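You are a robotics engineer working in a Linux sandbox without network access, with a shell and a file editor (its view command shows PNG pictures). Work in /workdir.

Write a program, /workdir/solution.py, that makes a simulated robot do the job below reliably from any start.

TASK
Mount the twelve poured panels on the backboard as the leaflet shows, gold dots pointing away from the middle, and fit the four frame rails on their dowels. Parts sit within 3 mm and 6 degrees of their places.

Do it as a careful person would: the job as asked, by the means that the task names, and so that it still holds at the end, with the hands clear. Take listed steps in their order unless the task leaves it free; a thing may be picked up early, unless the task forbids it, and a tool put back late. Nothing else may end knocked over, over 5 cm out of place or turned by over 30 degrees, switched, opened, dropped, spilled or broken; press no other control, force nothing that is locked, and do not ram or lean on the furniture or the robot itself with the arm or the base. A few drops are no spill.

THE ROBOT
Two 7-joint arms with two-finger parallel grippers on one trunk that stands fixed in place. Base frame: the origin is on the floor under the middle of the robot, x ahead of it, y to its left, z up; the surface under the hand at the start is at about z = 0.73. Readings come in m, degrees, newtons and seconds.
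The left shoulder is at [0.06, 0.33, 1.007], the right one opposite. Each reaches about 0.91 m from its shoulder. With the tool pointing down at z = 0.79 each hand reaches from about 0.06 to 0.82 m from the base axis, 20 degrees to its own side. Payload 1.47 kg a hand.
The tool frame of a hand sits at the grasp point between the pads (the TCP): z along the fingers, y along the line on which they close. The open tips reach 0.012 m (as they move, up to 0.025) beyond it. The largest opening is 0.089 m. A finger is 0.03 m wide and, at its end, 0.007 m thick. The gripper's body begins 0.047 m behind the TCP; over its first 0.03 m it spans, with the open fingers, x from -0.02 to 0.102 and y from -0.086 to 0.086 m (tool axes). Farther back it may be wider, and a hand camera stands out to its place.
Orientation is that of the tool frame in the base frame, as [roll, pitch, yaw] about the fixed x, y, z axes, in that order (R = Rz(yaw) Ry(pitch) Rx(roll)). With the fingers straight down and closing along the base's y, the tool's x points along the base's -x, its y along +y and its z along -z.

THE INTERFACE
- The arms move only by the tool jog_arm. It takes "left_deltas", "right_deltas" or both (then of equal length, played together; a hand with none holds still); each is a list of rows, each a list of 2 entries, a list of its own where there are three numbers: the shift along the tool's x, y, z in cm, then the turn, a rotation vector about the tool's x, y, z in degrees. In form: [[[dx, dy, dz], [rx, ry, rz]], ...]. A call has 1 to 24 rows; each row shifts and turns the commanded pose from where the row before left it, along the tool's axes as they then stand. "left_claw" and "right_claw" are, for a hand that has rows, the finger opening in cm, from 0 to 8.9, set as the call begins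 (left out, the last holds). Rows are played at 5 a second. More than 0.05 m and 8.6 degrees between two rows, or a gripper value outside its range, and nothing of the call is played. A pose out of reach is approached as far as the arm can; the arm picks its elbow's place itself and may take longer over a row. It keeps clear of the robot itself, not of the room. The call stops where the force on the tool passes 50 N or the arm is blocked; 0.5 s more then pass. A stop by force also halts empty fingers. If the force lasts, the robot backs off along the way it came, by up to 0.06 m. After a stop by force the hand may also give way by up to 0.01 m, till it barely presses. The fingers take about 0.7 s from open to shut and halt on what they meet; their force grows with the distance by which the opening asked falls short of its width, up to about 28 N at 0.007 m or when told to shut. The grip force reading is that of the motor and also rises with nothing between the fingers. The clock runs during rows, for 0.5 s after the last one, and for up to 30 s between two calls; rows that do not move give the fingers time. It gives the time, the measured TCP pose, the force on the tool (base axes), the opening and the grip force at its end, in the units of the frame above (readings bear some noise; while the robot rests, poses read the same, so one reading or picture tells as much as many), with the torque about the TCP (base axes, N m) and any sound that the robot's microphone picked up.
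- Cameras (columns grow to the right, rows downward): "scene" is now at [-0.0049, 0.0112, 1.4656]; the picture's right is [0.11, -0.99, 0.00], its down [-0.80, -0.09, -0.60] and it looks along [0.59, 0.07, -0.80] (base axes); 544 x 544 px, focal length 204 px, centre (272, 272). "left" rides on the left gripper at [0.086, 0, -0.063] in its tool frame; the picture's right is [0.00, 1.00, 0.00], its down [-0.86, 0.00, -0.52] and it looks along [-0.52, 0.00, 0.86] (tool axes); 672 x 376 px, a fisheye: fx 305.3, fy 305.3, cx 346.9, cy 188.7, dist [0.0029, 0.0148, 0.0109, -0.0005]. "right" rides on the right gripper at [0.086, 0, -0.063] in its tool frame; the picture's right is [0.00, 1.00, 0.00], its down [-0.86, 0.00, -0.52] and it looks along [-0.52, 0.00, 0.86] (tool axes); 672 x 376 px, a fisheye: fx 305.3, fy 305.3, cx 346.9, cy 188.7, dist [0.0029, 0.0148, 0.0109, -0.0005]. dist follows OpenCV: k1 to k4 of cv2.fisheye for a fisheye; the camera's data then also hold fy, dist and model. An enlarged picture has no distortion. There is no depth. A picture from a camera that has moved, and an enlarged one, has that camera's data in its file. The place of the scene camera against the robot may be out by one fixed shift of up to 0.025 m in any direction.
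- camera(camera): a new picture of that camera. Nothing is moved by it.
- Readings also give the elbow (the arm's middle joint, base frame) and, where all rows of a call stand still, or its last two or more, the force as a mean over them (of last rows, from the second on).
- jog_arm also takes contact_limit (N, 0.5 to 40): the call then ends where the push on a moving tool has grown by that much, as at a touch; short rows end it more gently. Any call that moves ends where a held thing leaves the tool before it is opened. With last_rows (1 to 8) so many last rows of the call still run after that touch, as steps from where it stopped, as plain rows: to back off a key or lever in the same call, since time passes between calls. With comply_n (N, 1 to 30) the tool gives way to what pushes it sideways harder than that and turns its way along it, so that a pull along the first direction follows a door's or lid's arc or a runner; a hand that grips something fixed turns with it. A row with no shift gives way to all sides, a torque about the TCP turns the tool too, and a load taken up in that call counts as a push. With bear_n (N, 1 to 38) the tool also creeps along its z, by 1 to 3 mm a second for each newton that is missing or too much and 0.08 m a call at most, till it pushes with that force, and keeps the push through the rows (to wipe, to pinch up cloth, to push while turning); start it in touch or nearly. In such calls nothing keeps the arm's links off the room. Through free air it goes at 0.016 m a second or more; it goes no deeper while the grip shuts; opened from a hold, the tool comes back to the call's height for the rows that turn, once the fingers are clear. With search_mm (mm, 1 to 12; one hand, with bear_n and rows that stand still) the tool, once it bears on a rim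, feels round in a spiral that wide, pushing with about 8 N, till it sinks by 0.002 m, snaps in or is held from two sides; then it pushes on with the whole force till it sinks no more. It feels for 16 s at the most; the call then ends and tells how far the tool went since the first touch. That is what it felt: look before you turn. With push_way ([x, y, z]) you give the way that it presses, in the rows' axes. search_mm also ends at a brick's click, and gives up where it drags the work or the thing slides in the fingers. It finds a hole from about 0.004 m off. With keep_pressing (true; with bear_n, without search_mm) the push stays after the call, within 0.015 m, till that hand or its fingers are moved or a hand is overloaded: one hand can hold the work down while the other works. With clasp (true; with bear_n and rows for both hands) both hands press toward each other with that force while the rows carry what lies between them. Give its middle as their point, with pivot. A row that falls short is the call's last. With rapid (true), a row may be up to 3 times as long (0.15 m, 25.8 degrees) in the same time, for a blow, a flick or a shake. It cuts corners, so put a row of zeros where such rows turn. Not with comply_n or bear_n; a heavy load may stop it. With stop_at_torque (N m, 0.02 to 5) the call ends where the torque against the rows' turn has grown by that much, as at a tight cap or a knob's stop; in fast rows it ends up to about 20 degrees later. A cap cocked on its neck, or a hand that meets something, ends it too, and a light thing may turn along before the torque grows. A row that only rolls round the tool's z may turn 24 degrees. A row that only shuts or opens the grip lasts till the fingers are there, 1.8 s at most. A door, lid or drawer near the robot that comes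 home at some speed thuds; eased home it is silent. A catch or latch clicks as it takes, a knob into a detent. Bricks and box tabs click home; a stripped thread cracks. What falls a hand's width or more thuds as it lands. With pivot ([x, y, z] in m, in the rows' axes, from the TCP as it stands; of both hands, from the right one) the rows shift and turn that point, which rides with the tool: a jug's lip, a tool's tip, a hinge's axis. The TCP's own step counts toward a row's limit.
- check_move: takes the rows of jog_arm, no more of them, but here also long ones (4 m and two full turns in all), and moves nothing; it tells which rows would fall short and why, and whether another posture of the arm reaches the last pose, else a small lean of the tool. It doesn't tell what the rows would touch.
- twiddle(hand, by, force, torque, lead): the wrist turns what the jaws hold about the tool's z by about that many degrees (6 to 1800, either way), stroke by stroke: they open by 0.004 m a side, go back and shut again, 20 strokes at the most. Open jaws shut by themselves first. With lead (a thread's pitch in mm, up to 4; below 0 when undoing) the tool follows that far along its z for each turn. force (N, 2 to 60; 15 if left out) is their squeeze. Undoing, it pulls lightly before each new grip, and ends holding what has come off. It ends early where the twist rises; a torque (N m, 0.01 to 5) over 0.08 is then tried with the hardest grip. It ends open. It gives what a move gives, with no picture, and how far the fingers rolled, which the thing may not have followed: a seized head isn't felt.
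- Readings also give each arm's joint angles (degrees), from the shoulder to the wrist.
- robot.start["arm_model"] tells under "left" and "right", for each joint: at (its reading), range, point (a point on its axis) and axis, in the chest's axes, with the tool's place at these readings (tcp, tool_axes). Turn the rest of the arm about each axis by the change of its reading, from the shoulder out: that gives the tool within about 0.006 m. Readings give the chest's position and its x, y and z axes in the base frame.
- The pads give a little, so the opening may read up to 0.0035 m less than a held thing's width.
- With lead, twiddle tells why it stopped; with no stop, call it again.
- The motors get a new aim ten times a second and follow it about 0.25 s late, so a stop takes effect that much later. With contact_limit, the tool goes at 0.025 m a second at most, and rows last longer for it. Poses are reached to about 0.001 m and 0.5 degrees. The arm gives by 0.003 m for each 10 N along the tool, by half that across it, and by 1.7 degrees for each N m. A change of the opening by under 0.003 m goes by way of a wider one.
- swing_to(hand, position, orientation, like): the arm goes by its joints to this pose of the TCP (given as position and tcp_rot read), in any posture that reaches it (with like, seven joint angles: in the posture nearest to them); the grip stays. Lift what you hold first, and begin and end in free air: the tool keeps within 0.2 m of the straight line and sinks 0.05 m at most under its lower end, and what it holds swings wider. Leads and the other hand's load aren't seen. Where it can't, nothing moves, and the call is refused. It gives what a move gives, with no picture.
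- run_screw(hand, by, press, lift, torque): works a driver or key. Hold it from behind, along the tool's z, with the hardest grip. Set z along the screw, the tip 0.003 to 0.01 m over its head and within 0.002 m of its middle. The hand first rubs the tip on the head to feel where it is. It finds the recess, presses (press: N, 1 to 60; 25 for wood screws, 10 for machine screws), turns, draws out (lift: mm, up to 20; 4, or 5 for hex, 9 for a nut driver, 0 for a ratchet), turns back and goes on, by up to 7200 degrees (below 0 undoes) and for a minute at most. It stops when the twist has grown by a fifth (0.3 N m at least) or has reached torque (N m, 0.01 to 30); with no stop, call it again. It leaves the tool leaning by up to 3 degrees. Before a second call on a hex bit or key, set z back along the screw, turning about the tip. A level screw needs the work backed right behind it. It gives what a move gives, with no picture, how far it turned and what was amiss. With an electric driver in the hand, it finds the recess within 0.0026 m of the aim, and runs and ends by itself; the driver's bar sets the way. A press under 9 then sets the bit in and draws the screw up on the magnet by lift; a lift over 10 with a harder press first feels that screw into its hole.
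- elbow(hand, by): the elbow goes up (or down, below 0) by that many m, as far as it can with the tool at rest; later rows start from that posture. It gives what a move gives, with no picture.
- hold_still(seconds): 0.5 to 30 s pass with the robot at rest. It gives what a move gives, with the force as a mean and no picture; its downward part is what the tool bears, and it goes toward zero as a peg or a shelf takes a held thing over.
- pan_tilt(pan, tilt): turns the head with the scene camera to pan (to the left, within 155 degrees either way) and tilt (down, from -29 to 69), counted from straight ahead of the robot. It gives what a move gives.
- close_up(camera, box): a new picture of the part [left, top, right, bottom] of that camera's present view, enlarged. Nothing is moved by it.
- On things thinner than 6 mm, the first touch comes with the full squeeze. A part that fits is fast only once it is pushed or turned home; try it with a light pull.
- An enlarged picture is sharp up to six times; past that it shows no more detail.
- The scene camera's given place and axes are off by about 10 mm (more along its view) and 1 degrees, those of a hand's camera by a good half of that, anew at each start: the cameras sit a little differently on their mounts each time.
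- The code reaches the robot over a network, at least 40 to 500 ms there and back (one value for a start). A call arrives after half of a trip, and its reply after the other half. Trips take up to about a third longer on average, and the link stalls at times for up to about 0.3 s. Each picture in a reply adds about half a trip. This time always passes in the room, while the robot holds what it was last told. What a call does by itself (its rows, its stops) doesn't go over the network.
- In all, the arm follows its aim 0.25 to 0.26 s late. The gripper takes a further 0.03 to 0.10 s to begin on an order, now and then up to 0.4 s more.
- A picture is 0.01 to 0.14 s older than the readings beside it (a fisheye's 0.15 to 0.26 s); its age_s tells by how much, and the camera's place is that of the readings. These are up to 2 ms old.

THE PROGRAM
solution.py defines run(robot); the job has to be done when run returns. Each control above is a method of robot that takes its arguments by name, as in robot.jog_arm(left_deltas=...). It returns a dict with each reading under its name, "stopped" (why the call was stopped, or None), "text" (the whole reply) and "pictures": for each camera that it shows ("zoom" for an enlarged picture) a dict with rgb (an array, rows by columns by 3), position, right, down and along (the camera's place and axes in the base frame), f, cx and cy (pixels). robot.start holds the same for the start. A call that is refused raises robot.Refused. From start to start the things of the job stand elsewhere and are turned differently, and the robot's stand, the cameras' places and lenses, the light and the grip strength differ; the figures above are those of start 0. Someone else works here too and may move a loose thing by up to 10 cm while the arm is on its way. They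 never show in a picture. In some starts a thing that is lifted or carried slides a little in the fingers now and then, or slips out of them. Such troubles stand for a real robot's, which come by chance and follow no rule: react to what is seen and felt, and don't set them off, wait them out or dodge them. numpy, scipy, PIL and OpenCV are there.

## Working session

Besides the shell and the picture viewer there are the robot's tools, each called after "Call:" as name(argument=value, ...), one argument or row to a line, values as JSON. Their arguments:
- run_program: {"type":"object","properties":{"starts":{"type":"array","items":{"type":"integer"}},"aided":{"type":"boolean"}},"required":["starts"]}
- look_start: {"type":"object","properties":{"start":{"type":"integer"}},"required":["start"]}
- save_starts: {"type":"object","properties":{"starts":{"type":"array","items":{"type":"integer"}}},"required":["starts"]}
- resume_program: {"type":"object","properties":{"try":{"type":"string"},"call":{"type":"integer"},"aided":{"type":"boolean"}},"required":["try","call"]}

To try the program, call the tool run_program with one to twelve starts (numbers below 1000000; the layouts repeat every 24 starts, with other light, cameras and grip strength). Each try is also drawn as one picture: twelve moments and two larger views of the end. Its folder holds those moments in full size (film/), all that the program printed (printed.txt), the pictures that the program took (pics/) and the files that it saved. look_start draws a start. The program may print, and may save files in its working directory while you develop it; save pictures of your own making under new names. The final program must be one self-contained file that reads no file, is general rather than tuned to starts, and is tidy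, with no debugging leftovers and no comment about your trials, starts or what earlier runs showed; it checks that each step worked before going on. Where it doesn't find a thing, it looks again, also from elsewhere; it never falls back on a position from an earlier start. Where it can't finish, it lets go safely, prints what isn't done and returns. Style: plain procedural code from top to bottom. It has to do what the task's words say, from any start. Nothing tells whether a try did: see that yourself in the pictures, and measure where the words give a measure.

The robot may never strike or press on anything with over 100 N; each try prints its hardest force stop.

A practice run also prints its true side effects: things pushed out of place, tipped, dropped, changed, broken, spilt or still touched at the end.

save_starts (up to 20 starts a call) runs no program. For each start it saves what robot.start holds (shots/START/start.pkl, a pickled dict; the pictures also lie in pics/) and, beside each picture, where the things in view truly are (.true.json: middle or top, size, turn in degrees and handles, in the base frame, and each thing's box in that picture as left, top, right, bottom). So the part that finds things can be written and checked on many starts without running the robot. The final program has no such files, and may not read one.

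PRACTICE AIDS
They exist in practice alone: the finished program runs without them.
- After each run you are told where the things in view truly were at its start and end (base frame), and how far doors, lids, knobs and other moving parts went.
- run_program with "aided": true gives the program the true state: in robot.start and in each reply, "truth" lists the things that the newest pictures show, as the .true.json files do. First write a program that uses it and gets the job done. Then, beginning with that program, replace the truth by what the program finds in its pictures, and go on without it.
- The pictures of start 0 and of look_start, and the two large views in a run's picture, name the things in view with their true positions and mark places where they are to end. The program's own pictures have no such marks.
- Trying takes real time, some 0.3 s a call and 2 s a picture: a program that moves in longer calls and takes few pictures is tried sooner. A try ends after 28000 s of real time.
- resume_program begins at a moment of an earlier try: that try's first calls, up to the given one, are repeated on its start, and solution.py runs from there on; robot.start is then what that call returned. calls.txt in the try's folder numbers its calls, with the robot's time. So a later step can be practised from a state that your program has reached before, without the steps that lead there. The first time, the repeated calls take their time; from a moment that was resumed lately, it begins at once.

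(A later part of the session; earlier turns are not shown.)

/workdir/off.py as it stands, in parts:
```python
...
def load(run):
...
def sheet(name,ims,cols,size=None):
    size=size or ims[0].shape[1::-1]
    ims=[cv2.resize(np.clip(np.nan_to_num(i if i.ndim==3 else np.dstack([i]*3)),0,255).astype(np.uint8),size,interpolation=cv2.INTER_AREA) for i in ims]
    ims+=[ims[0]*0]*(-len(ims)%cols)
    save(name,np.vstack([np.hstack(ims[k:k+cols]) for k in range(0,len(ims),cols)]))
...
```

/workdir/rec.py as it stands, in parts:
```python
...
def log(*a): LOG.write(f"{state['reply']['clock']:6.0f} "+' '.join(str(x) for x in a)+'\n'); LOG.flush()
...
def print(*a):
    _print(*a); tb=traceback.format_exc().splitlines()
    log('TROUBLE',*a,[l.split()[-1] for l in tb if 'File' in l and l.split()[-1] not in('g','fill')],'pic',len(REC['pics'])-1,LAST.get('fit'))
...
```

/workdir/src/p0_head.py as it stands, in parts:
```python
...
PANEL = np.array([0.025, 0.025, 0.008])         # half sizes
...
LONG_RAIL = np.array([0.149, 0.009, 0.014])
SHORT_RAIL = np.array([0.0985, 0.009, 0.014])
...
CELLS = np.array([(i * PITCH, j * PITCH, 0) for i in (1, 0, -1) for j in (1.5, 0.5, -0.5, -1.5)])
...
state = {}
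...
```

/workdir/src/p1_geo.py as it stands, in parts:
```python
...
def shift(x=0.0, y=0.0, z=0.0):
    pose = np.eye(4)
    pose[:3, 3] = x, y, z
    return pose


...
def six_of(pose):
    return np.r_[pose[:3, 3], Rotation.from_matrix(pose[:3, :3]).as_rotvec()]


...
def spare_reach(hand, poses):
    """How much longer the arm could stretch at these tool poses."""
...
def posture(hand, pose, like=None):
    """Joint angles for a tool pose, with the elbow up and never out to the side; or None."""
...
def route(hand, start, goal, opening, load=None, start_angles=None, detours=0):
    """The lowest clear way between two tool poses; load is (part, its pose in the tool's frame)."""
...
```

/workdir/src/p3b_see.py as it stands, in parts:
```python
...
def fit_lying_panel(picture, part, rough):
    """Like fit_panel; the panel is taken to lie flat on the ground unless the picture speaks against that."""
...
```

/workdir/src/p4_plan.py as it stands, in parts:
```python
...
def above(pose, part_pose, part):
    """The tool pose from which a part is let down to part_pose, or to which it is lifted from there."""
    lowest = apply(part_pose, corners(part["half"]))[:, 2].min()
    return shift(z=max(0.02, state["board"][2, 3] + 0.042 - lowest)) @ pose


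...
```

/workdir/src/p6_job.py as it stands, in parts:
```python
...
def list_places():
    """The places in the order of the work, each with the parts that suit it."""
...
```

Call:
run_program(
  starts=[25,26,29,55,56,58],
  aided=true,
)

```text
start 25: the simulator could not run this start; take another

start 26: the simulator could not run this start; take another

start 29: the simulator could not run this start; take another

start 55: the simulator could not run this start; take another

start 56: the simulator could not run this start; take another

start 58: the simulator could not run this start; take another
```

```bash
cd /workdir; ls runs | tail -8; ls runs/015* 2>/dev/null | head -20; tail -5 runs/015_start25/log.txt 2>/dev/null | cut -c1-200; df -h /workdir /tmp | cat; du -sh runs
```

```text
014_start68
014_start70
015_start25
015_start26
015_start29
015_start55
015_start56
015_start58
runs/015_start25:
log.txt
pics
printed.txt
solution.py

runs/015_start26:
log.txt
pics
printed.txt
solution.py

runs/015_start29:
log.txt
pics
printed.txt
solution.py

runs/015_start55:
log.txt
   196 survey 8 pic 19 missing ['panel 3 of row 1']
   196 PLAN panel 1 of row 1 [569.5, -322.1, 753.8, 5.7, 5.8, 166.7] right cost 0.3 lean -0 off [7.0, -0.0, 17.6] roll 0 open 0.064 rest [-196.0, 88.1, -2.0, -0.0, 0.0, 0.0] 1s
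   235   see 20 [-0.4, -0.1, -4.4, -4.4, 3.4, 0.2] [0.9, 1.0]
   250   load 21 [-1.0, 0.4, 0.6, 0.0, -0.5, -0.1] [0.8, 0.7] 0.0499
   260   load 22 [0.0, -0.1, -0.0, 0.0, -0.2, -0.1] [0.8, 0.8] 0.0499
Filesystem      Size  Used Avail Use% Mounted on
/dev/vda        252G  3.5G   78G   5% /
/dev/vda        252G  3.5G   78G   5% /
2.1G	runs
```

```bash
cd /workdir && for s in 25 26 29 55 56 58; do echo "== $s $(stat -c %y runs/015_start$s/log.txt | cut -c12-19) pics $(ls runs/015_start$s/pics | wc -l) last $(ls -t --time-style=+%T -l runs/015_start$s/pics | sed -n 2p | awk '{print $6,$7}')"; tail -2 runs/015_start$s/log.txt | cut -c1-160; cat runs/015_start$s/printed.txt | tail -2; done; free -m; ps aux --sort=-%mem | head -5 | cut -c1-160
```

```text
== 25 21:54:34 pics 52 last 00:00:00 000_left.json
   250   load 21 [-1.0, 0.4, 0.6, 0.0, -0.5, -0.1] [0.8, 0.7] 0.0499
   260   load 22 [0.0, -0.1, -0.0, 0.0, -0.2, -0.1] [0.8, 0.8] 0.0499
== 26 21:54:36 pics 54 last 00:00:00 000_left.json
   224   load 22 [0.1, -0.0, 7.2, -0.0, -1.0, 0.0] [0.8, 1.0] 0.0503
   230   load 23 [-0.0, 0.0, 0.0, -0.0, 0.1, 0.0] [0.8, 1.0] 0.0503
== 29 21:54:25 pics 58 last 00:00:00 000_left.json
   252 DONE panel 1 of row 1 ['[0.0, 0.7, 0.2, -0.0, -0.4, -0.2]']
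   252 PLAN panel 2 of row 1 [734.5, 279.0, 754.6, 6.2, -0.3, -146.2] left cost 0.4 lean -10 off [-1.3, 0.0, 19.9] roll 0 open 0.064 mount slant 0 0s
== 55 21:54:37 pics 52 last 00:00:00 000_left.json
   238   load 21 [-0.6, 0.0, 0.5, -0.0, -0.2, 0.0] [0.1, 0.7] 0.0501
   247   load 22 [-0.0, -0.1, 0.0, -0.0, -0.0, 0.0] [0.5, 1.0] 0.0501
== 56 21:54:17 pics 50 last 00:00:00 000_left.json
   249 DROP panel 1 of row 1 [-40.3, -139.4, 48.6, 4.8, 1.0, 9.0]
   254 TROUBLE panel 1 of row 1: dropped on purpose ['advance', 'seat', 'carry', 'travel'] pic 21 None
panel 1 of row 1: dropped on purpose
== 58 21:54:31 pics 52 last 00:00:00 000_left.json
   218   load 22 [-0.0, 0.1, -0.1, 0.1, -0.0, -0.1] [0.8, 1.0] 0.05
   223   short [-0.2, 0.9, 0.1, 0.1, 0.0, 0.0]
               total        used        free      shared  buff/cache   available
Mem:            3987         331        3660          13         222        3655
Swap:              0           0           0
USER       PID %CPU %MEM    VSZ   RSS TTY      STAT START   TIME COMMAND
root         1  0.2  0.2  62484 11660 ?        S<Ll 17:33   0:34 /process_api --firecracker-init --addr 0.0.0.0:2024 --max-ws-buffer-size 32768 --block-local-co
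agent      438  0.0  0.1   6152  5180 ?        Ss   17:33   0:00 bash /dev/fd/3
agent     4355  0.0  0.1   7112  4192 ?        R    21:55   0:00 ps aux --sort=-%mem
```

Call:
run_program(
  starts=[73,74,77,79,80,82],
  aided=true,
)

```text
start 73: the program ran to its end; ended at 1862 s after 1118 calls; force stops 0; side effects: none; picture: runs/016_start73/film.png
truly, at the start (base frame, m): purple poured panel middle [0.57, -0.323, 0.749], turned 77.0 degrees; blue poured panel middle [0.588, 0.533, 0.749], turned -1.0 degrees; teal poured panel middle [0.751, -0.104, 0.749], turned 4.0 degrees; green poured panel middle [0.787, 0.371, 0.745], turned 131.0 degrees; pink poured panel middle [0.555, -0.215, 0.749], turned -160.0 degrees; black poured panel middle [0.596, 0.442, 0.749], turned -56.0 degrees; white poured panel middle [0.747, -0.193, 0.749], turned -160.0 degrees; yellow poured panel middle [0.762, 0.474, 0.749], turned 26.0 degrees; red poured panel middle [0.677, 0.546, 0.747], turned 4.0 degrees; orange poured panel middle [0.644, -0.173, 0.749], turned -23.0 degrees; brown poured panel middle [0.498, 0.484, 0.749], turned 153.0 degrees; grey poured panel middle [0.45, -0.309, 0.749], turned -158.0 degrees; long frame rail middle [0.551, 0.36, 0.755], turned 6.0 degrees; long frame rail middle [0.46, -0.065, 0.755], turned -90.0 degrees; short frame rail middle [0.63, 0.3, 0.755], turned 0.0 degrees; short frame rail middle [0.712, -0.316, 0.755], turned -2.0 degrees
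truly, at the end (base frame, m): purple poured panel middle [0.709, 0.196, 0.759], turned -90.0 degrees; blue poured panel middle [0.709, 0.133, 0.759], turned -90.0 degrees; teal poured panel middle [0.71, 0.068, 0.759], turned -90.0 degrees; green poured panel middle [0.71, 0.004, 0.759], turned -90.0 degrees; pink poured panel middle [0.645, 0.197, 0.759], turned -90.0 degrees; black poured panel middle [0.646, 0.132, 0.759], turned -90.0 degrees; white poured panel middle [0.646, 0.069, 0.759], turned -90.0 degrees; yellow poured panel middle [0.645, 0.004, 0.759], turned -90.0 degrees; red poured panel middle [0.582, 0.196, 0.759], turned -90.0 degrees; orange poured panel middle [0.581, 0.132, 0.759], turned -90.0 degrees; brown poured panel middle [0.581, 0.069, 0.759], turned -90.0 degrees; grey poured panel middle [0.581, 0.004, 0.759], turned -90.0 degrees; long frame rail middle [0.537, 0.1, 0.765], turned 90.0 degrees; long frame rail middle [0.753, 0.1, 0.765], turned -90.0 degrees; short frame rail middle [0.645, 0.24, 0.765], turned 0.0 degrees; short frame rail middle [0.646, -0.04, 0.765], turned -180.0 degrees
panel 3 of row 1: dropped on purpose
panel 4 of row 1: dropped on purpose
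panel 4 of row 1: the right hand fell short
panel 4 of row 2: dropped on purpose
panel 4 of row 3: dropped on purpose
panel 4 of row 3: a finger met something on the way down
the far rail: dropped on purpose
the far rail: dropped on purpose
The panels and the rails are in their places.

start 74: the program ran to its end; ended at 2638 s after 1476 calls; force stops 0; side effects: none; picture: runs/016_start74/film.png
truly, at the start (base frame, m): purple poured panel middle [0.453, -0.303, 0.749], turned -161.0 degrees; blue poured panel middle [0.609, 0.308, 0.749], turned 167.0 degrees; teal poured panel middle [0.534, -0.288, 0.749], turned -122.0 degrees; green poured panel middle [0.433, 0.459, 0.749], turned -151.0 degrees; pink poured panel middle [0.537, -0.396, 0.748], turned 36.0 degrees; black poured panel middle [0.373, 0.378, 0.749], turned -27.0 degrees; white poured panel middle [0.624, -0.358, 0.748], turned -160.0 degrees; yellow poured panel middle [0.582, 0.456, 0.749], turned -55.0 degrees; red poured panel middle [0.526, 0.302, 0.749], turned -79.0 degrees; orange poured panel middle [0.566, -0.159, 0.749], turned -112.0 degrees; brown poured panel middle [0.318, 0.464, 0.749], turned 96.0 degrees; grey poured panel middle [0.411, -0.393, 0.748], turned 164.0 degrees; long frame rail middle [0.31, 0.215, 0.755], turned -90.0 degrees; long frame rail middle [0.31, -0.115, 0.755], turned -90.0 degrees; short frame rail middle [0.48, 0.25, 0.755], turned 0.0 degrees; short frame rail middle [0.364, -0.228, 0.755], turned 92.0 degrees
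truly, at the end (base frame, m): purple poured panel middle [0.56, 0.147, 0.759], turned -90.0 degrees; blue poured panel middle [0.56, 0.083, 0.759], turned -90.0 degrees; teal poured panel middle [0.56, 0.018, 0.759], turned -90.0 degrees; green poured panel middle [0.56, -0.046, 0.759], turned -90.0 degrees; pink poured panel middle [0.496, 0.146, 0.759], turned -90.0 degrees; black poured panel middle [0.496, 0.082, 0.759], turned -90.0 degrees; white poured panel middle [0.496, 0.018, 0.759], turned -90.0 degrees; yellow poured panel middle [0.496, -0.046, 0.759], turned -90.0 degrees; red poured panel middle [0.432, 0.146, 0.759], turned -90.0 degrees; orange poured panel middle [0.432, 0.082, 0.759], turned -90.0 degrees; brown poured panel middle [0.432, 0.018, 0.759], turned -90.0 degrees; grey poured panel middle [0.432, -0.046, 0.759], turned -90.0 degrees; long frame rail middle [0.388, 0.05, 0.765], turned 90.0 degrees; long frame rail middle [0.604, 0.05, 0.765], turned 90.0 degrees; short frame rail middle [0.496, 0.19, 0.765], turned -180.0 degrees; short frame rail middle [0.496, -0.09, 0.765], turned -180.0 degrees
panel 2 of row 1: dropped on purpose
panel 2 of row 2: dropped on purpose
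panel 4 of row 3: it isn't where it was
panel 4 of row 3: it isn't where it was
the far rail: it didn't come up in the fingers
the right rail: dropped on purpose
the right rail: dropped on purpose
the left rail: dropped on purpose
the left rail: it doesn't lie in the fingers as it should
the left rail: dropped on purpose
the near rail: dropped on purpose
Not done: panel 4 of row 1, panel 2 of row 2, panel 3 of row 2, panel 4 of row 2, panel 1 of row 3, panel 4 of row 3, the left rail, the near rail.

start 77: the program ran to its end; ended at 4727 s after 2791 calls; force stops 0; side effects: pn short0 on the floor; picture: runs/016_start77/film.png
truly, at the start (base frame, m): purple poured panel middle [0.611, -0.339, 0.749], turned 96.0 degrees; blue poured panel middle [0.734, 0.278, 0.749], turned 123.0 degrees; teal poured panel middle [0.782, -0.348, 0.746], turned -8.0 degrees; green poured panel middle [0.647, 0.265, 0.749], turned -138.0 degrees; pink poured panel middle [0.591, -0.195, 0.749], turned -90.0 degrees; black poured panel middle [0.549, 0.423, 0.749], turned -68.0 degrees; white poured panel middle [0.709, -0.423, 0.749], turned -19.0 degrees; yellow poured panel middle [0.734, 0.41, 0.749], turned 19.0 degrees; red poured panel middle [0.56, 0.261, 0.749], turned -17.0 degrees; orange poured panel middle [0.72, -0.256, 0.749], turned 77.0 degrees; brown poured panel middle [0.458, 0.358, 0.749], turned 100.0 degrees; grey poured panel middle [0.527, -0.218, 0.749], turned -94.0 degrees; long frame rail middle [0.47, 0.08, 0.755], turned -80.0 degrees; long frame rail middle [0.451, -0.246, 0.755], turned -100.0 degrees; short frame rail middle [0.671, 0.204, 0.755], turned 0.0 degrees; short frame rail middle [0.516, -0.428, 0.755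], turned -175.0 degrees
truly, at the end (base frame, m): purple poured panel middle [0.71, 0.097, 0.759], turned -90.0 degrees; blue poured panel middle [0.71, 0.033, 0.759], turned -90.0 degrees; teal poured panel middle [0.711, -0.032, 0.759], turned -90.0 degrees; green poured panel middle [0.711, -0.095, 0.759], turned -89.0 degrees; pink poured panel middle [0.646, 0.097, 0.759], turned -90.0 degrees; black poured panel middle [0.646, 0.032, 0.759], turned -90.0 degrees; white poured panel middle [0.646, -0.031, 0.759], turned -90.0 degrees; yellow poured panel middle [0.646, -0.096, 0.759], turned -90.0 degrees; red poured panel middle [0.582, 0.096, 0.759], turned -89.0 degrees; orange poured panel middle [0.581, 0.032, 0.759], turned -90.0 degrees; brown poured panel middle [0.582, -0.032, 0.759], turned -90.0 degrees; grey poured panel middle [0.582, -0.096, 0.759], turned -90.0 degrees; long frame rail middle [0.574, 0.183, 0.755], turned 0.0 degrees; long frame rail middle [0.754, 0.0, 0.765], turned -89.0 degrees; short frame rail middle [0.181, -0.172, 0.009], turned 58.0 degrees; short frame rail middle [0.645, 0.14, 0.765], turned 0.0 degrees
panel 3 of row 1: dropped on purpose
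panel 3 of row 2: dropped on purpose
the left rail: dropped on purpose
the left rail: dropped on purpose
the left rail: dropped on purpose
the left rail: dropped on purpose
the near rail: dropped on purpose
the near rail: dropped on purpose
the right rail: it doesn't go on its pegs
the right rail: it doesn't lie in the fingers as it should
the right rail: it doesn't go on its pegs
the right rail: the right hand doesn't reach there
the right rail: it doesn't lie in the fingers as it should
the right rail: it doesn't go on its pegs
the near rail: it isn't where it was
the right rail: the right hand doesn't reach there
the right rail: it doesn't lie in the fingers as it should
the right rail: it doesn't go on its pegs
the right rail: it isn't where it was
the right rail: it isn't where it was
the right rail: it doesn't lie in the fingers as it should
the near rail: it isn't where it was
Not done: panel 4 of row 3, the right rail, the near rail.

start 79: the program ran to its end; ended at 1788 s after 1140 calls; force stops 0; side effects: none; picture: runs/016_start79/film.png
truly, at the start (base frame, m): purple poured panel middle [0.403, -0.257, 0.749], turned 112.0 degrees; blue poured panel middle [0.658, 0.354, 0.749], turned -90.0 degrees; teal poured panel middle [0.73, -0.191, 0.747], turned -125.0 degrees; green poured panel middle [0.497, 0.6, 0.746], turned 74.0 degrees; pink poured panel middle [0.456, -0.137, 0.749], turned 89.0 degrees; black poured panel middle [0.583, 0.57, 0.749], turned -6.0 degrees; white poured panel middle [0.575, -0.279, 0.749], turned -37.0 degrees; yellow poured panel middle [0.475, 0.41, 0.749], turned 134.0 degrees; red poured panel middle [0.606, 0.441, 0.749], turned 48.0 degrees; orange poured panel middle [0.553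, -0.128, 0.749], turned -101.0 degrees; brown poured panel middle [0.448, 0.516, 0.749], turned 95.0 degrees; grey poured panel middle [0.691, -0.285, 0.749], turned -65.0 degrees; long frame rail middle [0.41, 0.315, 0.755], turned -90.0 degrees; long frame rail middle [0.356, 0.041, 0.744], turned 95.0 degrees; short frame rail middle [0.706, 0.477, 0.755], turned 90.0 degrees; short frame rail middle [0.551, -0.046, 0.755], turned 172.0 degrees
truly, at the end (base frame, m): purple poured panel middle [0.66, 0.246, 0.759], turned -90.0 degrees; blue poured panel middle [0.659, 0.182, 0.759], turned -90.0 degrees; teal poured panel middle [0.66, 0.118, 0.759], turned -90.0 degrees; green poured panel middle [0.66, 0.054, 0.759], turned -90.0 degrees; pink poured panel middle [0.596, 0.246, 0.759], turned -90.0 degrees; black poured panel middle [0.596, 0.182, 0.759], turned -90.0 degrees; white poured panel middle [0.596, 0.118, 0.759], turned -90.0 degrees; yellow poured panel middle [0.596, 0.054, 0.759], turned -90.0 degrees; red poured panel middle [0.532, 0.245, 0.759], turned -90.0 degrees; orange poured panel middle [0.531, 0.182, 0.759], turned -90.0 degrees; brown poured panel middle [0.531, 0.118, 0.759], turned -90.0 degrees; grey poured panel middle [0.532, 0.053, 0.759], turned -90.0 degrees; long frame rail middle [0.487, 0.149, 0.765], turned 90.0 degrees; long frame rail middle [0.704, 0.15, 0.765], turned -90.0 degrees; short frame rail middle [0.596, 0.01, 0.765], turned 0.0 degrees; short frame rail middle [0.596, 0.29, 0.765], turned 0.0 degrees
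panel 1 of row 2: dropped on purpose
panel 3 of row 2: dropped on purpose
panel 1 of row 3: dropped on purpose
panel 1 of row 3: it isn't where it was
the far rail: dropped on purpose
the left rail: dropped on purpose
the right rail: dropped on purpose
Not done: the left rail, the right rail.

start 80: the program ran to its end; ended at 2250 s after 1369 calls; force stops 0; side effects: none; picture: runs/016_start80/film.png
truly, at the start (base frame, m): purple poured panel middle [0.582, -0.306, 0.749], turned -76.0 degrees; blue poured panel middle [0.835, 0.266, 0.746], turned 18.0 degrees; teal poured panel middle [0.71, -0.451, 0.747], turned 123.0 degrees; green poured panel middle [0.702, 0.447, 0.747], turned 98.0 degrees; pink poured panel middle [0.577, -0.225, 0.749], turned -107.0 degrees; black poured panel middle [0.749, 0.321, 0.749], turned 113.0 degrees; white poured panel middle [0.76, -0.358, 0.749], turned -161.0 degrees; yellow poured panel middle [0.843, 0.353, 0.744], turned 88.0 degrees; red poured panel middle [0.665, 0.265, 0.749], turned -94.0 degrees; orange poured panel middle [0.762, -0.234, 0.749], turned -175.0 degrees; brown poured panel middle [0.598, 0.428, 0.749], turned 161.0 degrees; grey poured panel middle [0.482, -0.36, 0.749], turned -9.0 degrees; long frame rail middle [0.51, 0.165, 0.755], turned -90.0 degrees; long frame rail middle [0.51, -0.165, 0.755], turned -90.0 degrees; short frame rail middle [0.68, 0.2, 0.755], turned 0.0 degrees; short frame rail middle [0.819, -0.262, 0.755], turned -88.0 degrees
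truly, at the end (base frame, m): purple poured panel middle [0.76, 0.096, 0.759], turned -90.0 degrees; blue poured panel middle [0.759, 0.032, 0.759], turned -89.0 degrees; teal poured panel middle [0.759, -0.033, 0.759], turned -90.0 degrees; green poured panel middle [0.759, -0.096, 0.759], turned -91.0 degrees; pink poured panel middle [0.696, 0.096, 0.759], turned -90.0 degrees; black poured panel middle [0.696, 0.031, 0.759], turned -90.0 degrees; white poured panel middle [0.695, -0.032, 0.759], turned -91.0 degrees; yellow poured panel middle [0.695, -0.096, 0.759], turned -90.0 degrees; red poured panel middle [0.631, 0.096, 0.759], turned -90.0 degrees; orange poured panel middle [0.631, 0.032, 0.759], turned -90.0 degrees; brown poured panel middle [0.632, -0.032, 0.759], turned -90.0 degrees; grey poured panel middle [0.631, -0.096, 0.759], turned -90.0 degrees; long frame rail middle [0.803, -0.001, 0.765], turned -90.0 degrees; long frame rail middle [0.587, 0.0, 0.765], turned 90.0 degrees; short frame rail middle [0.695, 0.14, 0.765], turned -180.0 degrees; short frame rail middle [0.695, -0.14, 0.765], turned 0.0 degrees
panel 3 of row 1: dropped on purpose
panel 4 of row 1: it didn't come up in the fingers
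panel 4 of row 1: something is in the way where it was to lie
panel 4 of row 1: the right hand fell short
panel 1 of row 2: dropped on purpose
panel 2 of row 2: it has slipped out
panel 4 of row 2: dropped on purpose
panel 1 of row 3: dropped on purpose
panel 3 of row 3: dropped on purpose
panel 3 of row 3: it isn't where it was
panel 4 of row 3: dropped on purpose
panel 2 of row 3: the right hand was stopped: stopped (right hand): the held thing left the tool; the commanded pose is now the measured one
the left rail: dropped on purpose
the right rail: dropped on purpose
The panels and the rails are in their places.

start 82: the program ran to its end; ended at 2137 s after 1279 calls; force stops 0; side effects: none; picture: runs/016_start82/film.png
truly, at the start (base frame, m): purple poured panel middle [0.762, -0.403, 0.749], turned 79.0 degrees; blue poured panel middle [0.677, 0.427, 0.749], turned 102.0 degrees; teal poured panel middle [0.675, -0.346, 0.749], turned -147.0 degrees; green poured panel middle [0.47, 0.371, 0.749], turned 59.0 degrees; pink poured panel middle [0.538, -0.271, 0.749], turned 139.0 degrees; black poured panel middle [0.626, 0.294, 0.749], turned -77.0 degrees; white poured panel middle [0.631, -0.435, 0.749], turned -59.0 degrees; yellow poured panel middle [0.509, 0.448, 0.746], turned -87.0 degrees; red poured panel middle [0.731, 0.258, 0.749], turned -156.0 degrees; orange poured panel middle [0.753, -0.255, 0.749], turned -76.0 degrees; brown poured panel middle [0.778, 0.345, 0.747], turned 59.0 degrees; grey poured panel middle [0.519, -0.432, 0.749], turned 99.0 degrees; long frame rail middle [0.46, 0.165, 0.755], turned -90.0 degrees; long frame rail middle [0.46, -0.165, 0.755], turned -90.0 degrees; short frame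 rail middle [0.63, 0.2, 0.755], turned 0.0 degrees; short frame rail middle [0.63, -0.2, 0.755], turned 0.0 degrees
truly, at the end (base frame, m): purple poured panel middle [0.709, 0.096, 0.759], turned -90.0 degrees; blue poured panel middle [0.71, 0.032, 0.759], turned -90.0 degrees; teal poured panel middle [0.71, -0.032, 0.759], turned -90.0 degrees; green poured panel middle [0.71, -0.096, 0.759], turned -90.0 degrees; pink poured panel middle [0.646, 0.096, 0.759], turned -90.0 degrees; black poured panel middle [0.646, 0.032, 0.759], turned -90.0 degrees; white poured panel middle [0.645, -0.032, 0.759], turned -90.0 degrees; yellow poured panel middle [0.646, -0.096, 0.759], turned -90.0 degrees; red poured panel middle [0.581, 0.096, 0.759], turned -90.0 degrees; orange poured panel middle [0.581, 0.032, 0.759], turned -90.0 degrees; brown poured panel middle [0.581, -0.032, 0.759], turned -90.0 degrees; grey poured panel middle [0.581, -0.096, 0.759], turned -90.0 degrees; long frame rail middle [0.537, 0.0, 0.765], turned 90.0 degrees; long frame rail middle [0.754, 0.0, 0.765], turned -90.0 degrees; short frame rail middle [0.645, -0.14, 0.765], turned 0.0 degrees; short frame rail middle [0.646, 0.14, 0.765], turned 0.0 degrees
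panel 2 of row 1: dropped on purpose
panel 4 of row 1: dropped on purpose
panel 2 of row 2: dropped on purpose
panel 3 of row 2: the right hand was stopped: stopped (right hand): the held thing left the tool; the commanded pose is now the measured one
panel 3 of row 2: the right hand was stopped: stopped (right hand): the held thing left the tool; the commanded pose is now the measured one
panel 4 of row 2: dropped on purpose
panel 2 of row 3: dropped on purpose
panel 3 of row 3: it doesn't lie in the fingers as it should
panel 3 of row 3: dropped on purpose
the left rail: dropped on purpose
the left rail: dropped on purpose
the left rail: a finger met something on the way down
the right rail: a finger met something on the way down
the right rail: dropped on purpose
The panels and the rails are in their places.
```

```bash
cd /workdir && cat > lg.sh <<'E'
# lg.sh run from to
awk -v a=$2 -v b=$3 '$1>=a && $1<=b' runs/$1*/log.txt | grep -v "comply_n\|  short" | sed 's/\.0\b//g; s/, /,/g; s/  */ /g; s/-0\b\([],]\)/0\1/g; s/ of row /r/g; s/panel /p/g' | cut -c1-${4:-170}
E
grep -n "DONE panel 4 of row 3\|INSPECT" runs/016_start77/log.txt | cut -c1-150 | head -3; sh lg.sh 016_start77 1080 2250 | grep -v " load \| see " | head -70
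```

```text
135:   913 DONE panel 4 of row 3 ['[0.4, 0.8, 0.3, 0.1, -0.0, 0.4]']
136:   948 INSPECT pic 90 not filled ['the far rail', 'the left rail', 'the right rail', 'the near rail'] [0.9, 0.8]
242:  2574 INSPECT pic 272 not filled ['panel 3 of row 3', 'panel 4 of row 3', 'the right rail', 'the near rail'] [0.8, 1.0, 0.8, 0.9, 0.9, 0.9]
 1097 measure 104 [1.3,0.9,1.2,-0.3,0.1,0] [0.5,0.3,0.8,0.8,0.8,0.9]
 1097 PLAN short rail [516.8,-428,755.6,-0.8,0,5.4] right cost 2.3 lean -10 off [26.7,0,31.2] roll 0 open 0.032 mount slant 0 0s
 1124 DROP short rail [-50.5,-108.6,53.5,4.3,-4.9,110]
 1128 TROUBLE the left rail: dropped on purpose ['advance','seat','carry','travel'] pic 106 None
 1139 survey 1 pic 107 missing ['short rail']
 1171 survey 4 pic 111 missing []
 1195 measure 113 [-0.2,0.4,-1,-0.1,-0.6,0] [0.4,0.2,1,0.7,1,0.7]
 1195 PLAN short rail [601.5,-134.8,778.1,9.4,-16,121] right cost 2.3 lean -10 off [26.7,0,31.2] roll 0 open 0.032 mount slant 0 1s
 1217 DROP short rail [-23.7,-20.8,69.4,7,-10.9,146.9]
 1221 TROUBLE the left rail: dropped on purpose ['advance','seat','carry','travel'] pic 115 None
 1239 survey 1 pic 116 missing []
 1264 measure 118 [0.6,0.5,-0.1,-0.4,0,-0.3] [1,0.9,1,0.9,1,0.9]
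 1264 PLAN short rail [623,216.6,750,87.8,21.4,21.4] left cost 0.3 lean -0 off [25,0,19.8] roll 0 open 0.042 turn over [-100,0.5,110,0.2,127.2,127.2] 0s
 1282 hand over from left
 1313 handed over
 1325 DROP short rail [-191.8,-79.3,87,8,-33.8,168.4]
 1328 TROUBLE the left rail: dropped on purpose ['advance','put_away','set_down','carry','travel'] pic 122 None
 1339 survey 1 pic 123 missing ['short rail']
 1359 survey 4 pic 127 missing ['short rail']
 1417 survey 8 pic 135 missing ['short rail']
 1472 survey 8 pic 143 missing ['short rail']
 1527 survey 8 pic 151 missing ['short rail']
 1551 measure 153 [-0.4,0.2,0.4,-180,0.5,0] [1,0.6,1,0.5,1,0.6]
 1551 PLAN short rail [616.8,-23,776.3,-18.2,-117.9,117.7] left cost 0.3 lean -0 off [-25,0,19.8] roll 0 open 0.042 turn over [-100,0.5,110,-90,0.1,-0.1] 0s
 1580 hand over from left
 1610 handed over
 1635 survey 1 pic 160 missing ['short rail']
 1662 survey 4 pic 164 missing ['short rail']
 1720 survey 8 pic 172 missing ['short rail']
 1774 survey 8 pic 180 missing ['short rail']
 1827 survey 8 pic 188 missing ['short rail']
 1852 measure 190 [-0.1,-0.5,1.7,0.7,-0.1,-0.1] [0.3,0.5,0.9,0.9,0.9,0.9]
 1852 PLAN short rail [523,-182.5,755.5,0,-0.9,-179.8] left cost 2.2 lean 10 off [-23.3,0,31.2] roll 0 open 0.032 mount slant 0 1s
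 1902 DONE the left rail ['[1.2,-0.2,-0.3,-0.4,0.2,-179.8]']
 1912 survey 1 pic 196 missing ['short rail']
 1942 survey 4 pic 200 missing ['short rail']
 2002 survey 8 pic 208 missing ['short rail']
 2054 survey 8 pic 216 missing ['short rail']
 2115 survey 8 pic 224 missing ['short rail']
 2115 NOT DONE the right rail []
 2145 measure 226 [-2.7,-0.2,0.9,0,1.4,0.5] [0.5,0.2,1,0.8,1,0.8]
 2145 PLAN long rail [470.2,79.7,754.7,-0.1,-0.2,100] left cost 2.5 lean -0 off [-75,0,29] roll 0 open 0.032 mount slant 0 1s
 2166 DROP long rail [-132.7,26.3,55.3,-0.1,-0.2,93.6]
 2170 TROUBLE the near rail: dropped on purpose ['advance','seat','carry','travel'] pic 228 None
 2185 survey 1 pic 229 missing ['short rail','long rail']
 2224 survey 4 pic 233 missing ['short rail']
```

```bash
cd /workdir && for s in 73 74 79 80 82; do echo "== $s"; grep "INSPECT\|REFUSED\|CRASH" runs/016_start$s/log.txt | sed 's/ of row /r/g; s/panel /p/g' | cut -c1-220; done; cat > t2.py <<'E'
exec(open('off.py').read())
ims=[]
for r in ('74','79'):
    R=load('016_start'+r)
    P=[p for p in R['pics'] if p['tag']=='inspect']
    I=[k for k,p in enumerate(R['pics']) if p['tag']=='inspect']; print(I)
    ims+=[p['rgb'] for p in P[-4:]]
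sheet('a',ims,4,(400,400))
E
python t2.py
```

```text
== 73
   667 REFUSED swing_to was refused: it found no way there; nothing moved
  1389 INSPECT pic 129 not filled ['p2r2', 'the far rail', 'the left rail', 'the right rail', 'the near rail'] [0.9, 1.0]
  1434 INSPECT pic 134 not filled ['the far rail', 'the left rail', 'the right rail', 'the near rail'] [0.9, 1.0]
  1849 INSPECT pic 176 not filled [] [0.9, 0.7, 0.9, 0.7, 0.8, 0.5]
== 74
   903 INSPECT pic 90 not filled ['p4r1', 'p1r2', 'p2r2', 'p3r2', 'p4r2', 'p1r3', 'p2r3', 'p3r3', 'p4r3', 'the far rail', 'the left rail', 'the right rail', 'the near rail'] [0.9, 1.0]
  1068 INSPECT pic 104 not filled ['p4r1', 'p1r2', 'p2r2', 'p3r2', 'p4r2', 'p1r3', 'p2r3', 'p3r3', 'p4r3', 'the far rail', 'the left rail', 'the right rail', 'the near rail'] [0.9, 1.0]
  1198 INSPECT pic 114 not filled ['p4r1', 'p1r2', 'p2r2', 'p4r2', 'p3r3', 'p4r3', 'the far rail', 'the left rail', 'the right rail', 'the near rail'] [0.9, 1.0]
  1920 INSPECT pic 181 not filled ['p4r1', 'p1r2', 'p2r2', 'p3r3', 'the left rail', 'the near rail'] [1.0, 0.5, 1.0, 0.9, 0.9, 0.6]
  2522 INSPECT pic 233 not filled ['p4r1', 'p2r2', 'p4r2', 'p3r3', 'the near rail'] [1.0, 0.5, 1.0, 0.9, 0.9, 0.4]
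  2620 INSPECT pic 241 not filled ['p4r1', 'p2r2', 'p3r2', 'p4r2', 'p1r3', 'p4r3', 'the left rail', 'the near rail'] [0.5, 0.4, 0.8, 0.9, 1.0, 0.4]
== 79
   958 INSPECT pic 99 not filled ['p3r3', 'p4r3', 'the far rail', 'the left rail', 'the right rail', 'the near rail'] [0.8, 1.0]
  1022 INSPECT pic 109 not filled ['p4r3', 'the far rail', 'the left rail', 'the right rail', 'the near rail'] [0.8, 1.0]
  1104 INSPECT pic 119 not filled ['p4r3', 'the far rail', 'the left rail', 'the right rail', 'the near rail'] [0.8, 1.0]
  1620 INSPECT pic 170 not filled ['p3r3', 'the left rail', 'the right rail'] [0.9, 0.8, 1.0, 0.7, 0.8, 0.7]
  1703 INSPECT pic 179 not filled ['the left rail', 'the right rail'] [0.9, 0.7, 1.0, 0.6, 0.8, 0.6]
  1777 INSPECT pic 185 not filled ['the left rail', 'the right rail'] [0.7, 0.7, 0.8, 0.7, 0.8, 0.6]
== 80
   646 REFUSED swing_to was refused: it found no way there; nothing moved
  1541 INSPECT pic 156 not filled ['p3r1', 'p2r3', 'the far rail', 'the left rail', 'the right rail', 'the near rail'] [0.9, 0.8]
  1768 INSPECT pic 182 not filled ['the far rail', 'the left rail', 'the right rail', 'the near rail'] [0.9, 0.8]
  2234 INSPECT pic 224 not filled [] [0.8, 0.7, 1.0, 0.7, 0.8, 0.5]
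== 82
  1313 INSPECT pic 121 not filled ['the far rail', 'the left rail', 'the right rail', 'the near rail'] [0.9, 0.8]
  2123 INSPECT pic 198 not filled [] [0.9, 0.7, 1.0, 0.7, 0.8, 0.6]
[87, 88, 89, 90, 101, 102, 103, 104, 111, 112, 113, 114, 178, 179, 180, 181, 230, 231, 232, 233, 238, 239, 240, 241]
[96, 97, 98, 99, 106, 107, 108, 109, 116, 117, 118, 119, 167, 168, 169, 170, 176, 177, 178, 179, 182, 183, 184, 185]
```

View /workdir/v/a.png

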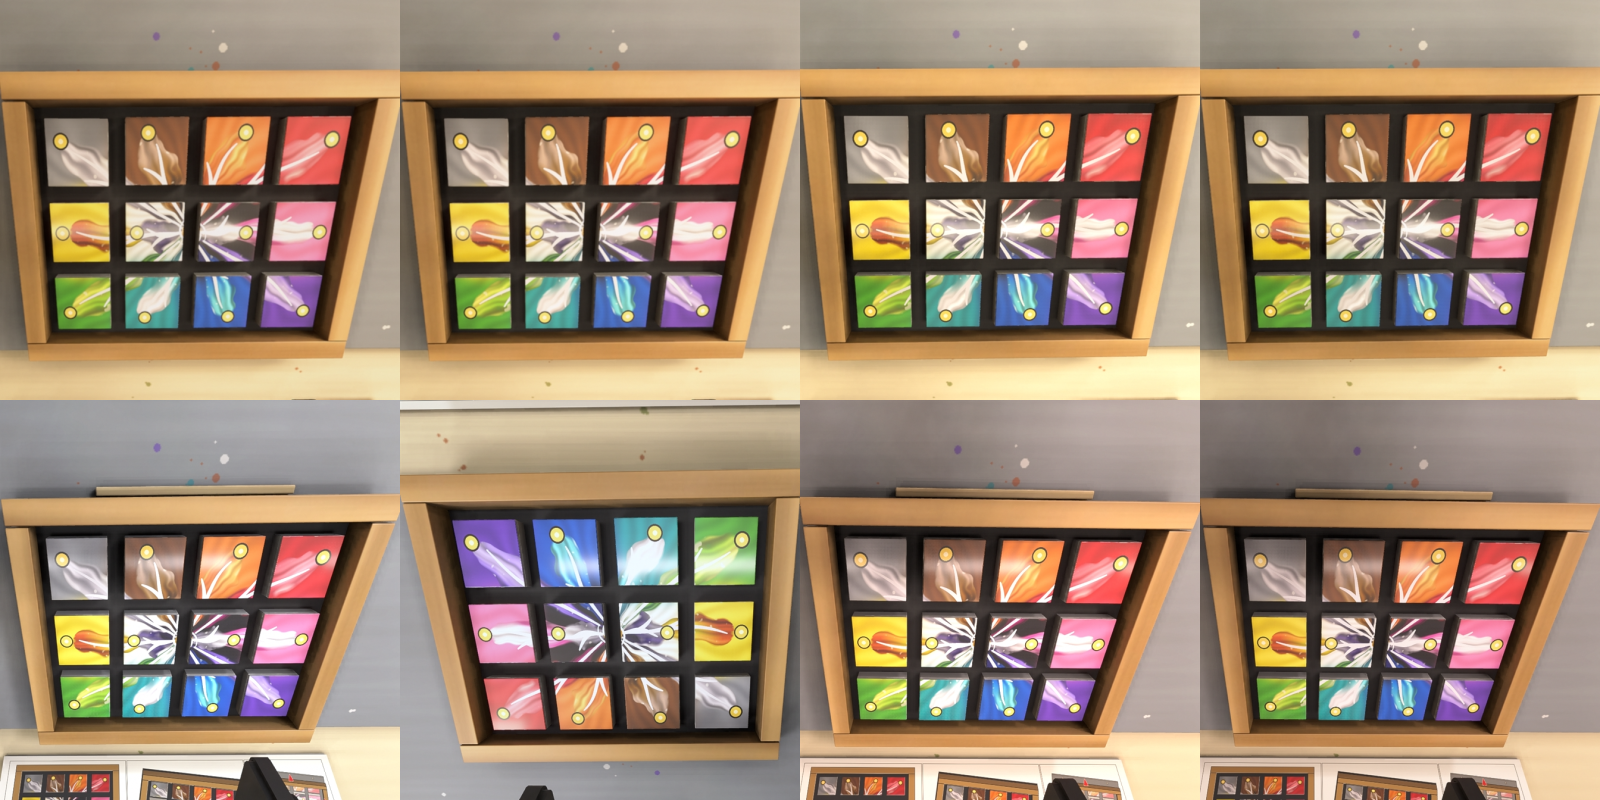

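```bash
cd /workdir && cat > t2.py <<'E'
exec(open('off.py').read())
for r,ks in (('74',(87,90,241)),('79',(96,97,185))):
    R=load('016_start'+r); state['places']=list_places() if 0 else None
    print(state['board'][:3,3])
    for k in ks:
        p=R['pics'][k]; out=[]
        for part,cell in zip(state['parts'],CELLS):
            place=state['board']@shift(*cell)@shift(z=0.008)
            pose,f,e=fit_lying_panel(p,part,place); out.append(six_of(inv(place)@pose)*[1000,1000,1000,57,57,57])
        print(k,p['camera'],p['pose'][:3,3],p['age_s'] if 'age_s' in p else ''); print(np.round(out,1).T[:3])
E
python t2.py
```

```text
[0.495  0.0499 0.7521]
87 left [ 0.4601 -0.0111  1.081 ] 0.246
[[-0.3  0.7  1.  -1.   0.5  0.4  0.  -0.1  1.4  1.4  1.6  1.8]
 [-1.2  0.5 -0.1  1.  -2.4 -1.5  0.   1.  -1.9 -0.8 -0.3  0.9]
 [ 3.4  0.6  1.   6.1  5.6  6.4  5.   6.   3.8  4.3  7.   5.9]]
90 right [ 0.4604 -0.01    1.0813] 0.202
[[ 0.9  0.7  0.2 -0.5  0.9  0.7  0.3  0.1  1.7  1.4  1.2  1.6]
 [ 0.6  0.8  0.1  1.1 -1.3 -0.7  0.4  1.  -2.1 -0.2  0.5  0.9]
 [ 0.4  0.4  3.2  5.   3.7  4.7  3.8  4.2  4.2  3.1  4.3  4. ]]
241 right [ 0.4601 -0.0113  1.0809] 0.225
[[ 0.6  0.5  1.  -0.4  0.9  0.5  0.2  0.1  1.7  1.3  1.3  2. ]
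 [-0.2  0.1 -0.4  0.4 -0.6 -1.6 -0.4  0.4 -3.  -1.  -0.3  0.3]
 [ 0.3  0.3  0.5  4.5  0.7  4.9  3.8  4.6  3.9  2.9  3.7  3.4]]
[0.5951 0.1499 0.7515]
96 left [0.4769 0.0809 1.0579] 0.225
[[ 0.2  0.1 -1.7 -0.9  0.5  0.6  0.1 -0.1  0.6  0.1 -1.2 -1.7]
 [-0.2  0.7 -0.3  0.4  0.2  0.8  0.9  1.1  0.4  0.9  0.2  1.7]
 [ 0.4  0.1  3.4  0.7  0.7  0.3  0.5  0.6 -0.3  0.1  4.3  6.1]]
97 left [0.4769 0.0809 1.0579] 0.225
[[ 0.2  0.1 -1.7 -0.9  0.5  0.7  0.1 -0.1  0.6  0.1 -1.2 -1.7]
 [-0.2  0.8 -0.4  0.4  0.3  0.8  0.9  1.1  0.4  0.9  0.2  1.7]
 [ 0.4  0.1  3.4  0.7  0.7  0.3  0.6  0.6 -0.3  0.1  4.4  6.3]]
185 right [0.4769 0.0819 1.0578] 0.207
[[-0.2 -0.   0.  -0.4  0.4  0.7  0.3  0.3  0.4  0.3  0.4  0.2]
 [-1.3 -0.1 -0.7  0.2 -1.  -0.3 -0.1  0.3 -1.4 -0.6 -0.1 -0.4]
 [ 0.4 -0.   0.8  0.7  0.5  0.1  0.7  0.9  0.2  0.3 -0.3  0.6]]
```

```bash
cd /workdir && cat > t2.py <<'E'
exec(open('off.py').read())
for r in ('74','80'):
    R=load('016_start'+r)
    print([(p['camera'][0],np.round((p['pose']-state['board'])[:3,3]*100).astype(int).tolist()) for p in R['pics'] if p['tag']=='cal'])
E
python t2.py; echo; sh lg.sh 016_start73 600 700 | tail -9; echo; sh lg.sh 016_start80 540 700 | tail -16; echo;  grep -B3 -A3 "didn't come up" runs/016_start74/log.txt | cut -c1-200
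```

```text
[('l', [2, 7, 26]), ('l', [-9, 6, 26]), ('l', [-7, -12, 31]), ('l', [-3, -5, 27]), ('l', [-7, 12, 31]), ('r', [-3, -4, 27]), ('r', [-10, -6, 26]), ('r', [7, 12, 31]), ('r', [-3, -5, 27]), ('r', [-7, -12, 31])]
[('l', [-16, 0, 23]), ('l', [-16, 0, 23]), ('l', [-17, -10, 27]), ('l', [-3, -5, 27]), ('l', [-7, 12, 31]), ('r', [-11, -7, 31]), ('r', [-10, -6, 26]), ('r', [-17, 10, 27]), ('r', [-3, 5, 27]), ('r', [-7, -12, 31])]

 636 TROUBLE p4r1: dropped on purpose ['advance','seat','carry','travel'] pic 64 None
 648 survey 1 pic 65 missing []
 648 PLAN p4r1 [680.5,-83.3,754.7,8.1,-3.1,55.4] right cost 0.4 lean -10 off [-1.3,0,19.9] roll 0 open 0.064 mount slant 0 0s
 654 see 66 [-0.3,-0.9,0.1,-2.9,-2.5,0.2] [0.8,0.8]
 667 load 67 [0.5,0.1,1.9,0,-0.7,0] [0.7,0.9] 0.0499
 667 REFUSED swing_to was refused: it found no way there; nothing moved
 672 TROUBLE p4r1: the right hand fell short ['advance','seat','carry','travel','travel','follow','swing'] pic 67 None
 688 load 68 [0,0,0,0,-0.3,-0.1] [0.6,1] 0.0499
 698 PLAN p4r1 [709,3.4,764.9,-0.1,-0.2,0.4] left cost 0.7 lean 10 off [-1.3,0,19.9] roll 0 open 0.060 mount slant 0 0s

 560 jog_arm {} stopped in row 8 (left hand): the held thing left the tool; the commanded pose is now the measured one F [0,0.4,0.3] z 0.8105 
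 560 TROUBLE p4r1: it didn't come up in the fingers ['advance','pick_up'] pic 61 None
 569 survey 1 pic 62 missing ['p3r1']
 569 PLAN p4r1 [702.2,448.4,747.2,-0.4,-30.8,-175.9] left cost 2 lean -0 off [0,0,17.6] roll 0 open 0.064 rest [-64,-32,8,0,0,90] 1s
 581 see 63 [-0.2,-0.8,-0.3,0.2,-0.1,0.4] [0.7,0.9]
 594 load 64 [-0.7,0.1,0.9,0,-1.5,0] [0.6,0.8] 0.05
 598 load 65 [0.5,0,-0.1,0,2.7,0] [0.7,1] 0.05
 603 TROUBLE p4r1: something is in the way where it was to lie ['advance','set_down'] pic 65 None
 605 load 66 [0,0,0,0,0,0] [0.7,1] 0.05
 616 PLAN p4r1 [631.9,-32,759.3,-0.2,0,90] right cost 0.5 lean -10 off [-1.3,0,19.9] roll 0 open 0.064 mount slant 0 0s
 633 see 67 [-0.8,-0.3,0.1,0.1,0.1,0.3] [0.8,0.9]
 646 load 68 [-0.8,-0.3,0.3,0,-0.8,0.1] [0.6,1] 0.0499
 646 REFUSED swing_to was refused: it found no way there; nothing moved
 652 TROUBLE p4r1: the right hand fell short ['advance','seat','carry','travel','travel','follow','swing'] pic 68 None
 667 load 69 [-0.1,-0.1,0.2,0,0.1,0.1] [0.7,1] 0.0499
 680 DONE p4r1 ['[0.4,-0.4,-0.9,-0.1,0.1,0.2]']

  1332 PLAN long rail [309.8, -114.3, 756.1, -0.2, -0.3, 89.9] left cost 2.5 lean -0 off [75.0, -0.0, 29.0] roll 0 open 0.032 mount slant 0 1s
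  1349   see 128 [-1.1, -0.0, -0.3, 0.0, 0.0, -0.0] [1.0, 0.9]
  1361      jog_arm {} stopped in row 8 (left hand): the held thing left the tool; the commanded pose is now the measured one F [-0.3, 0.1, -0.1] z 0.8375 
  1361 TROUBLE the far rail: it didn't come up in the fingers ['advance', 'pick_up'] pic 128 None
  1382 survey 1 pic 129 missing []
  1402   measure 131 [-0.4, -0.4, 0.0, 0.1, 0.3, 0.1] [0.6, 0.2, 1.0, 0.9, 1.0, 0.9]
  1402 PLAN long rail [310.8, -112.0, 755.7, -0.2, -0.2, 90.0] right cost 2.9 lean 10 off [73.3, -0.0, 31.2] roll 0 open 0.032 mount slant 0 2s
```

```bash
cd /workdir && cat > t2.py <<'E'
exec(open('off.py').read())
for r,k in (('73',67),('80',68)):
    R=load('016_start'+r); p=R['pics'][k]; hand='right'
    for q,pose in zip(state['parts'],p['poses']):
        q['pose']=pose; q['half']=[h for h in (PANEL,LONG_RAIL,SHORT_RAIL) if np.allclose(h,q['half'])][0]
    part=state['parts'][3]; held=p['load']; goal=state['board']@shift(*CELLS[3])@shift(z=0.008)
    T=p['base']; G=above(goal@inv(held),goal,part); print(T[:3,3],G[:3,3],posture(hand,T))
    for l in route(hand,T,G,0.05,(part,held),None,400):
        for q,a in l: print(q[:3,3],a.round(0),spare_reach(hand,q).round(3))
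    print(R['pics'][k+1]['base'][:3,3])
E
python t2.py; grep -n " 66[0-9]\.\| 67[0-9]\." runs/016_start73/calls.txt | tr '\n' ' '
```

```text
[ 0.6812 -0.087   0.8269] [0.7077 0.0039 0.8211] [ 18.0655  38.3154   0.4297  90.9226  20.6719  38.9065 128.1272]
[ 0.6826 -0.0822  0.8266] [ 19.  39.   0.  90.  19.  40. 113.] 0.102
[ 0.684  -0.0774  0.8263] [19. 40.  0. 88. 18. 41. 99.] 0.097
[ 0.6854 -0.0726  0.826 ] [19. 41.  0. 87. 17. 41. 84.] 0.092
[ 0.6868 -0.0679  0.8257] [20. 41.  0. 85. 15. 42. 69.] 0.088
[ 0.6882 -0.0631  0.8254] [21. 42.  0. 84. 14. 43. 55.] 0.083
[ 0.6896 -0.0583  0.8251] [21. 43.  0. 82. 13. 44. 40.] 0.079
[ 0.691  -0.0535  0.8248] [22. 44.  0. 81. 11. 45. 25.] 0.075
[ 0.6924 -0.0487  0.8245] [22. 45.  0. 79. 10. 46. 11.] 0.07
[ 0.6938 -0.0439  0.8242] [23. 46.  0. 77.  9. 47. -4.] 0.066
[ 0.6952 -0.0391  0.8239] [ 23.  47.   0.  76.   7.  47. -18.] 0.062
[ 0.6966 -0.0343  0.8236] [ 24.  47.   0.  74.   6.  48. -33.] 0.057
[ 0.6979 -0.0296  0.8233] [ 24.  48.  -0.  72.   4.  49. -47.] 0.053
[ 0.6993 -0.0248  0.823 ] [ 25.  49.  -0.  71.   3.  50. -62.] 0.049
[ 0.7007 -0.02    0.8227] [ 26.  50.  -0.  69.   2.  51. -76.] 0.045
[ 0.7021 -0.0152  0.8223] [ 26.  51.  -0.  67.   0.  52. -91.] 0.041
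[ 0.7035 -0.0104  0.822 ] [  27.   53.   -0.   65.   -1.   53. -105.] 0.037
[ 0.7049 -0.0056  0.8217] [  27.   54.   -0.   63.   -3.   54. -120.] 0.033
[ 0.7063 -0.0008  0.8214] [  28.   55.   -0.   61.   -4.   55. -134.] 0.029
[0.7077 0.0039 0.8211] [  29.   56.   -0.   59.   -5.   56. -149.] 0.025
[0.7077 0.0033 0.8221]
[ 0.6313 -0.0343  0.8211] [ 0.7575 -0.0962  0.8214] [ 24.6065  39.3745   0.3972  86.8778  11.0147  49.831  107.8162]
[ 0.6383 -0.0377  0.8211] [24. 40.  0. 86. 10. 50. 93.] 0.088
[ 0.6453 -0.0412  0.8211] [24. 41.  0. 84.  9. 50. 78.] 0.085
[ 0.6523 -0.0446  0.8211] [24. 42.  0. 83.  9. 50. 63.] 0.081
[ 0.6593 -0.0481  0.8212] [23. 43.  0. 82.  8. 51. 48.] 0.077
[ 0.6663 -0.0515  0.8212] [23. 43.  0. 80.  7. 51. 33.] 0.073
[ 0.6734 -0.0549  0.8212] [23. 44.  0. 79.  6. 51. 19.] 0.069
[ 0.6804 -0.0584  0.8212] [22. 45.  0. 77.  5. 52.  4.] 0.065
[ 0.6874 -0.0618  0.8212] [ 22.  46.   0.  76.   5.  52. -11.] 0.061
[ 0.6944 -0.0653  0.8212] [ 22.  47.   0.  74.   4.  52. -26.] 0.057
[ 0.7014 -0.0687  0.8213] [ 21.  48.   0.  73.   3.  53. -41.] 0.054
[ 0.7084 -0.0721  0.8213] [ 21.  49.   0.  71.   2.  53. -55.] 0.05
[ 0.7154 -0.0756  0.8213] [ 21.  50.  -0.  69.   1.  53. -70.] 0.046
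[ 0.7224 -0.079   0.8213] [ 21.  51.  -0.  67.   0.  54. -85.] 0.042
[ 0.7294 -0.0825  0.8213] [  20.   52.   -0.   65.   -0.   54. -100.] 0.037
[ 0.7364 -0.0859  0.8213] [  20.   54.   -0.   63.   -1.   55. -114.] 0.033
[ 0.7434 -0.0893  0.8213] [  20.   55.   -0.   61.   -2.   55. -129.] 0.029
[ 0.7504 -0.0928  0.8214] [  20.   56.   -0.   59.   -3.   56. -144.] 0.025
[ 0.7575 -0.0962  0.8214] [  20.   58.   -0.   56.   -4.   57. -159.] 0.021
[ 0.7572 -0.0964  0.821 ]
384:384 660.0 s jog_arm 385:385 660.9 s jog_arm 386:386 661.7 s jog_arm 387:387 662.6 s jog_arm 388:388 664.7 s jog_arm 389:389 667.0 s jog_arm 390:390 667.1 s close_up 391:391 672.0 s jog_arm 392:392 675.2 s swing_to 393:393 677.8 s swing_to 
```

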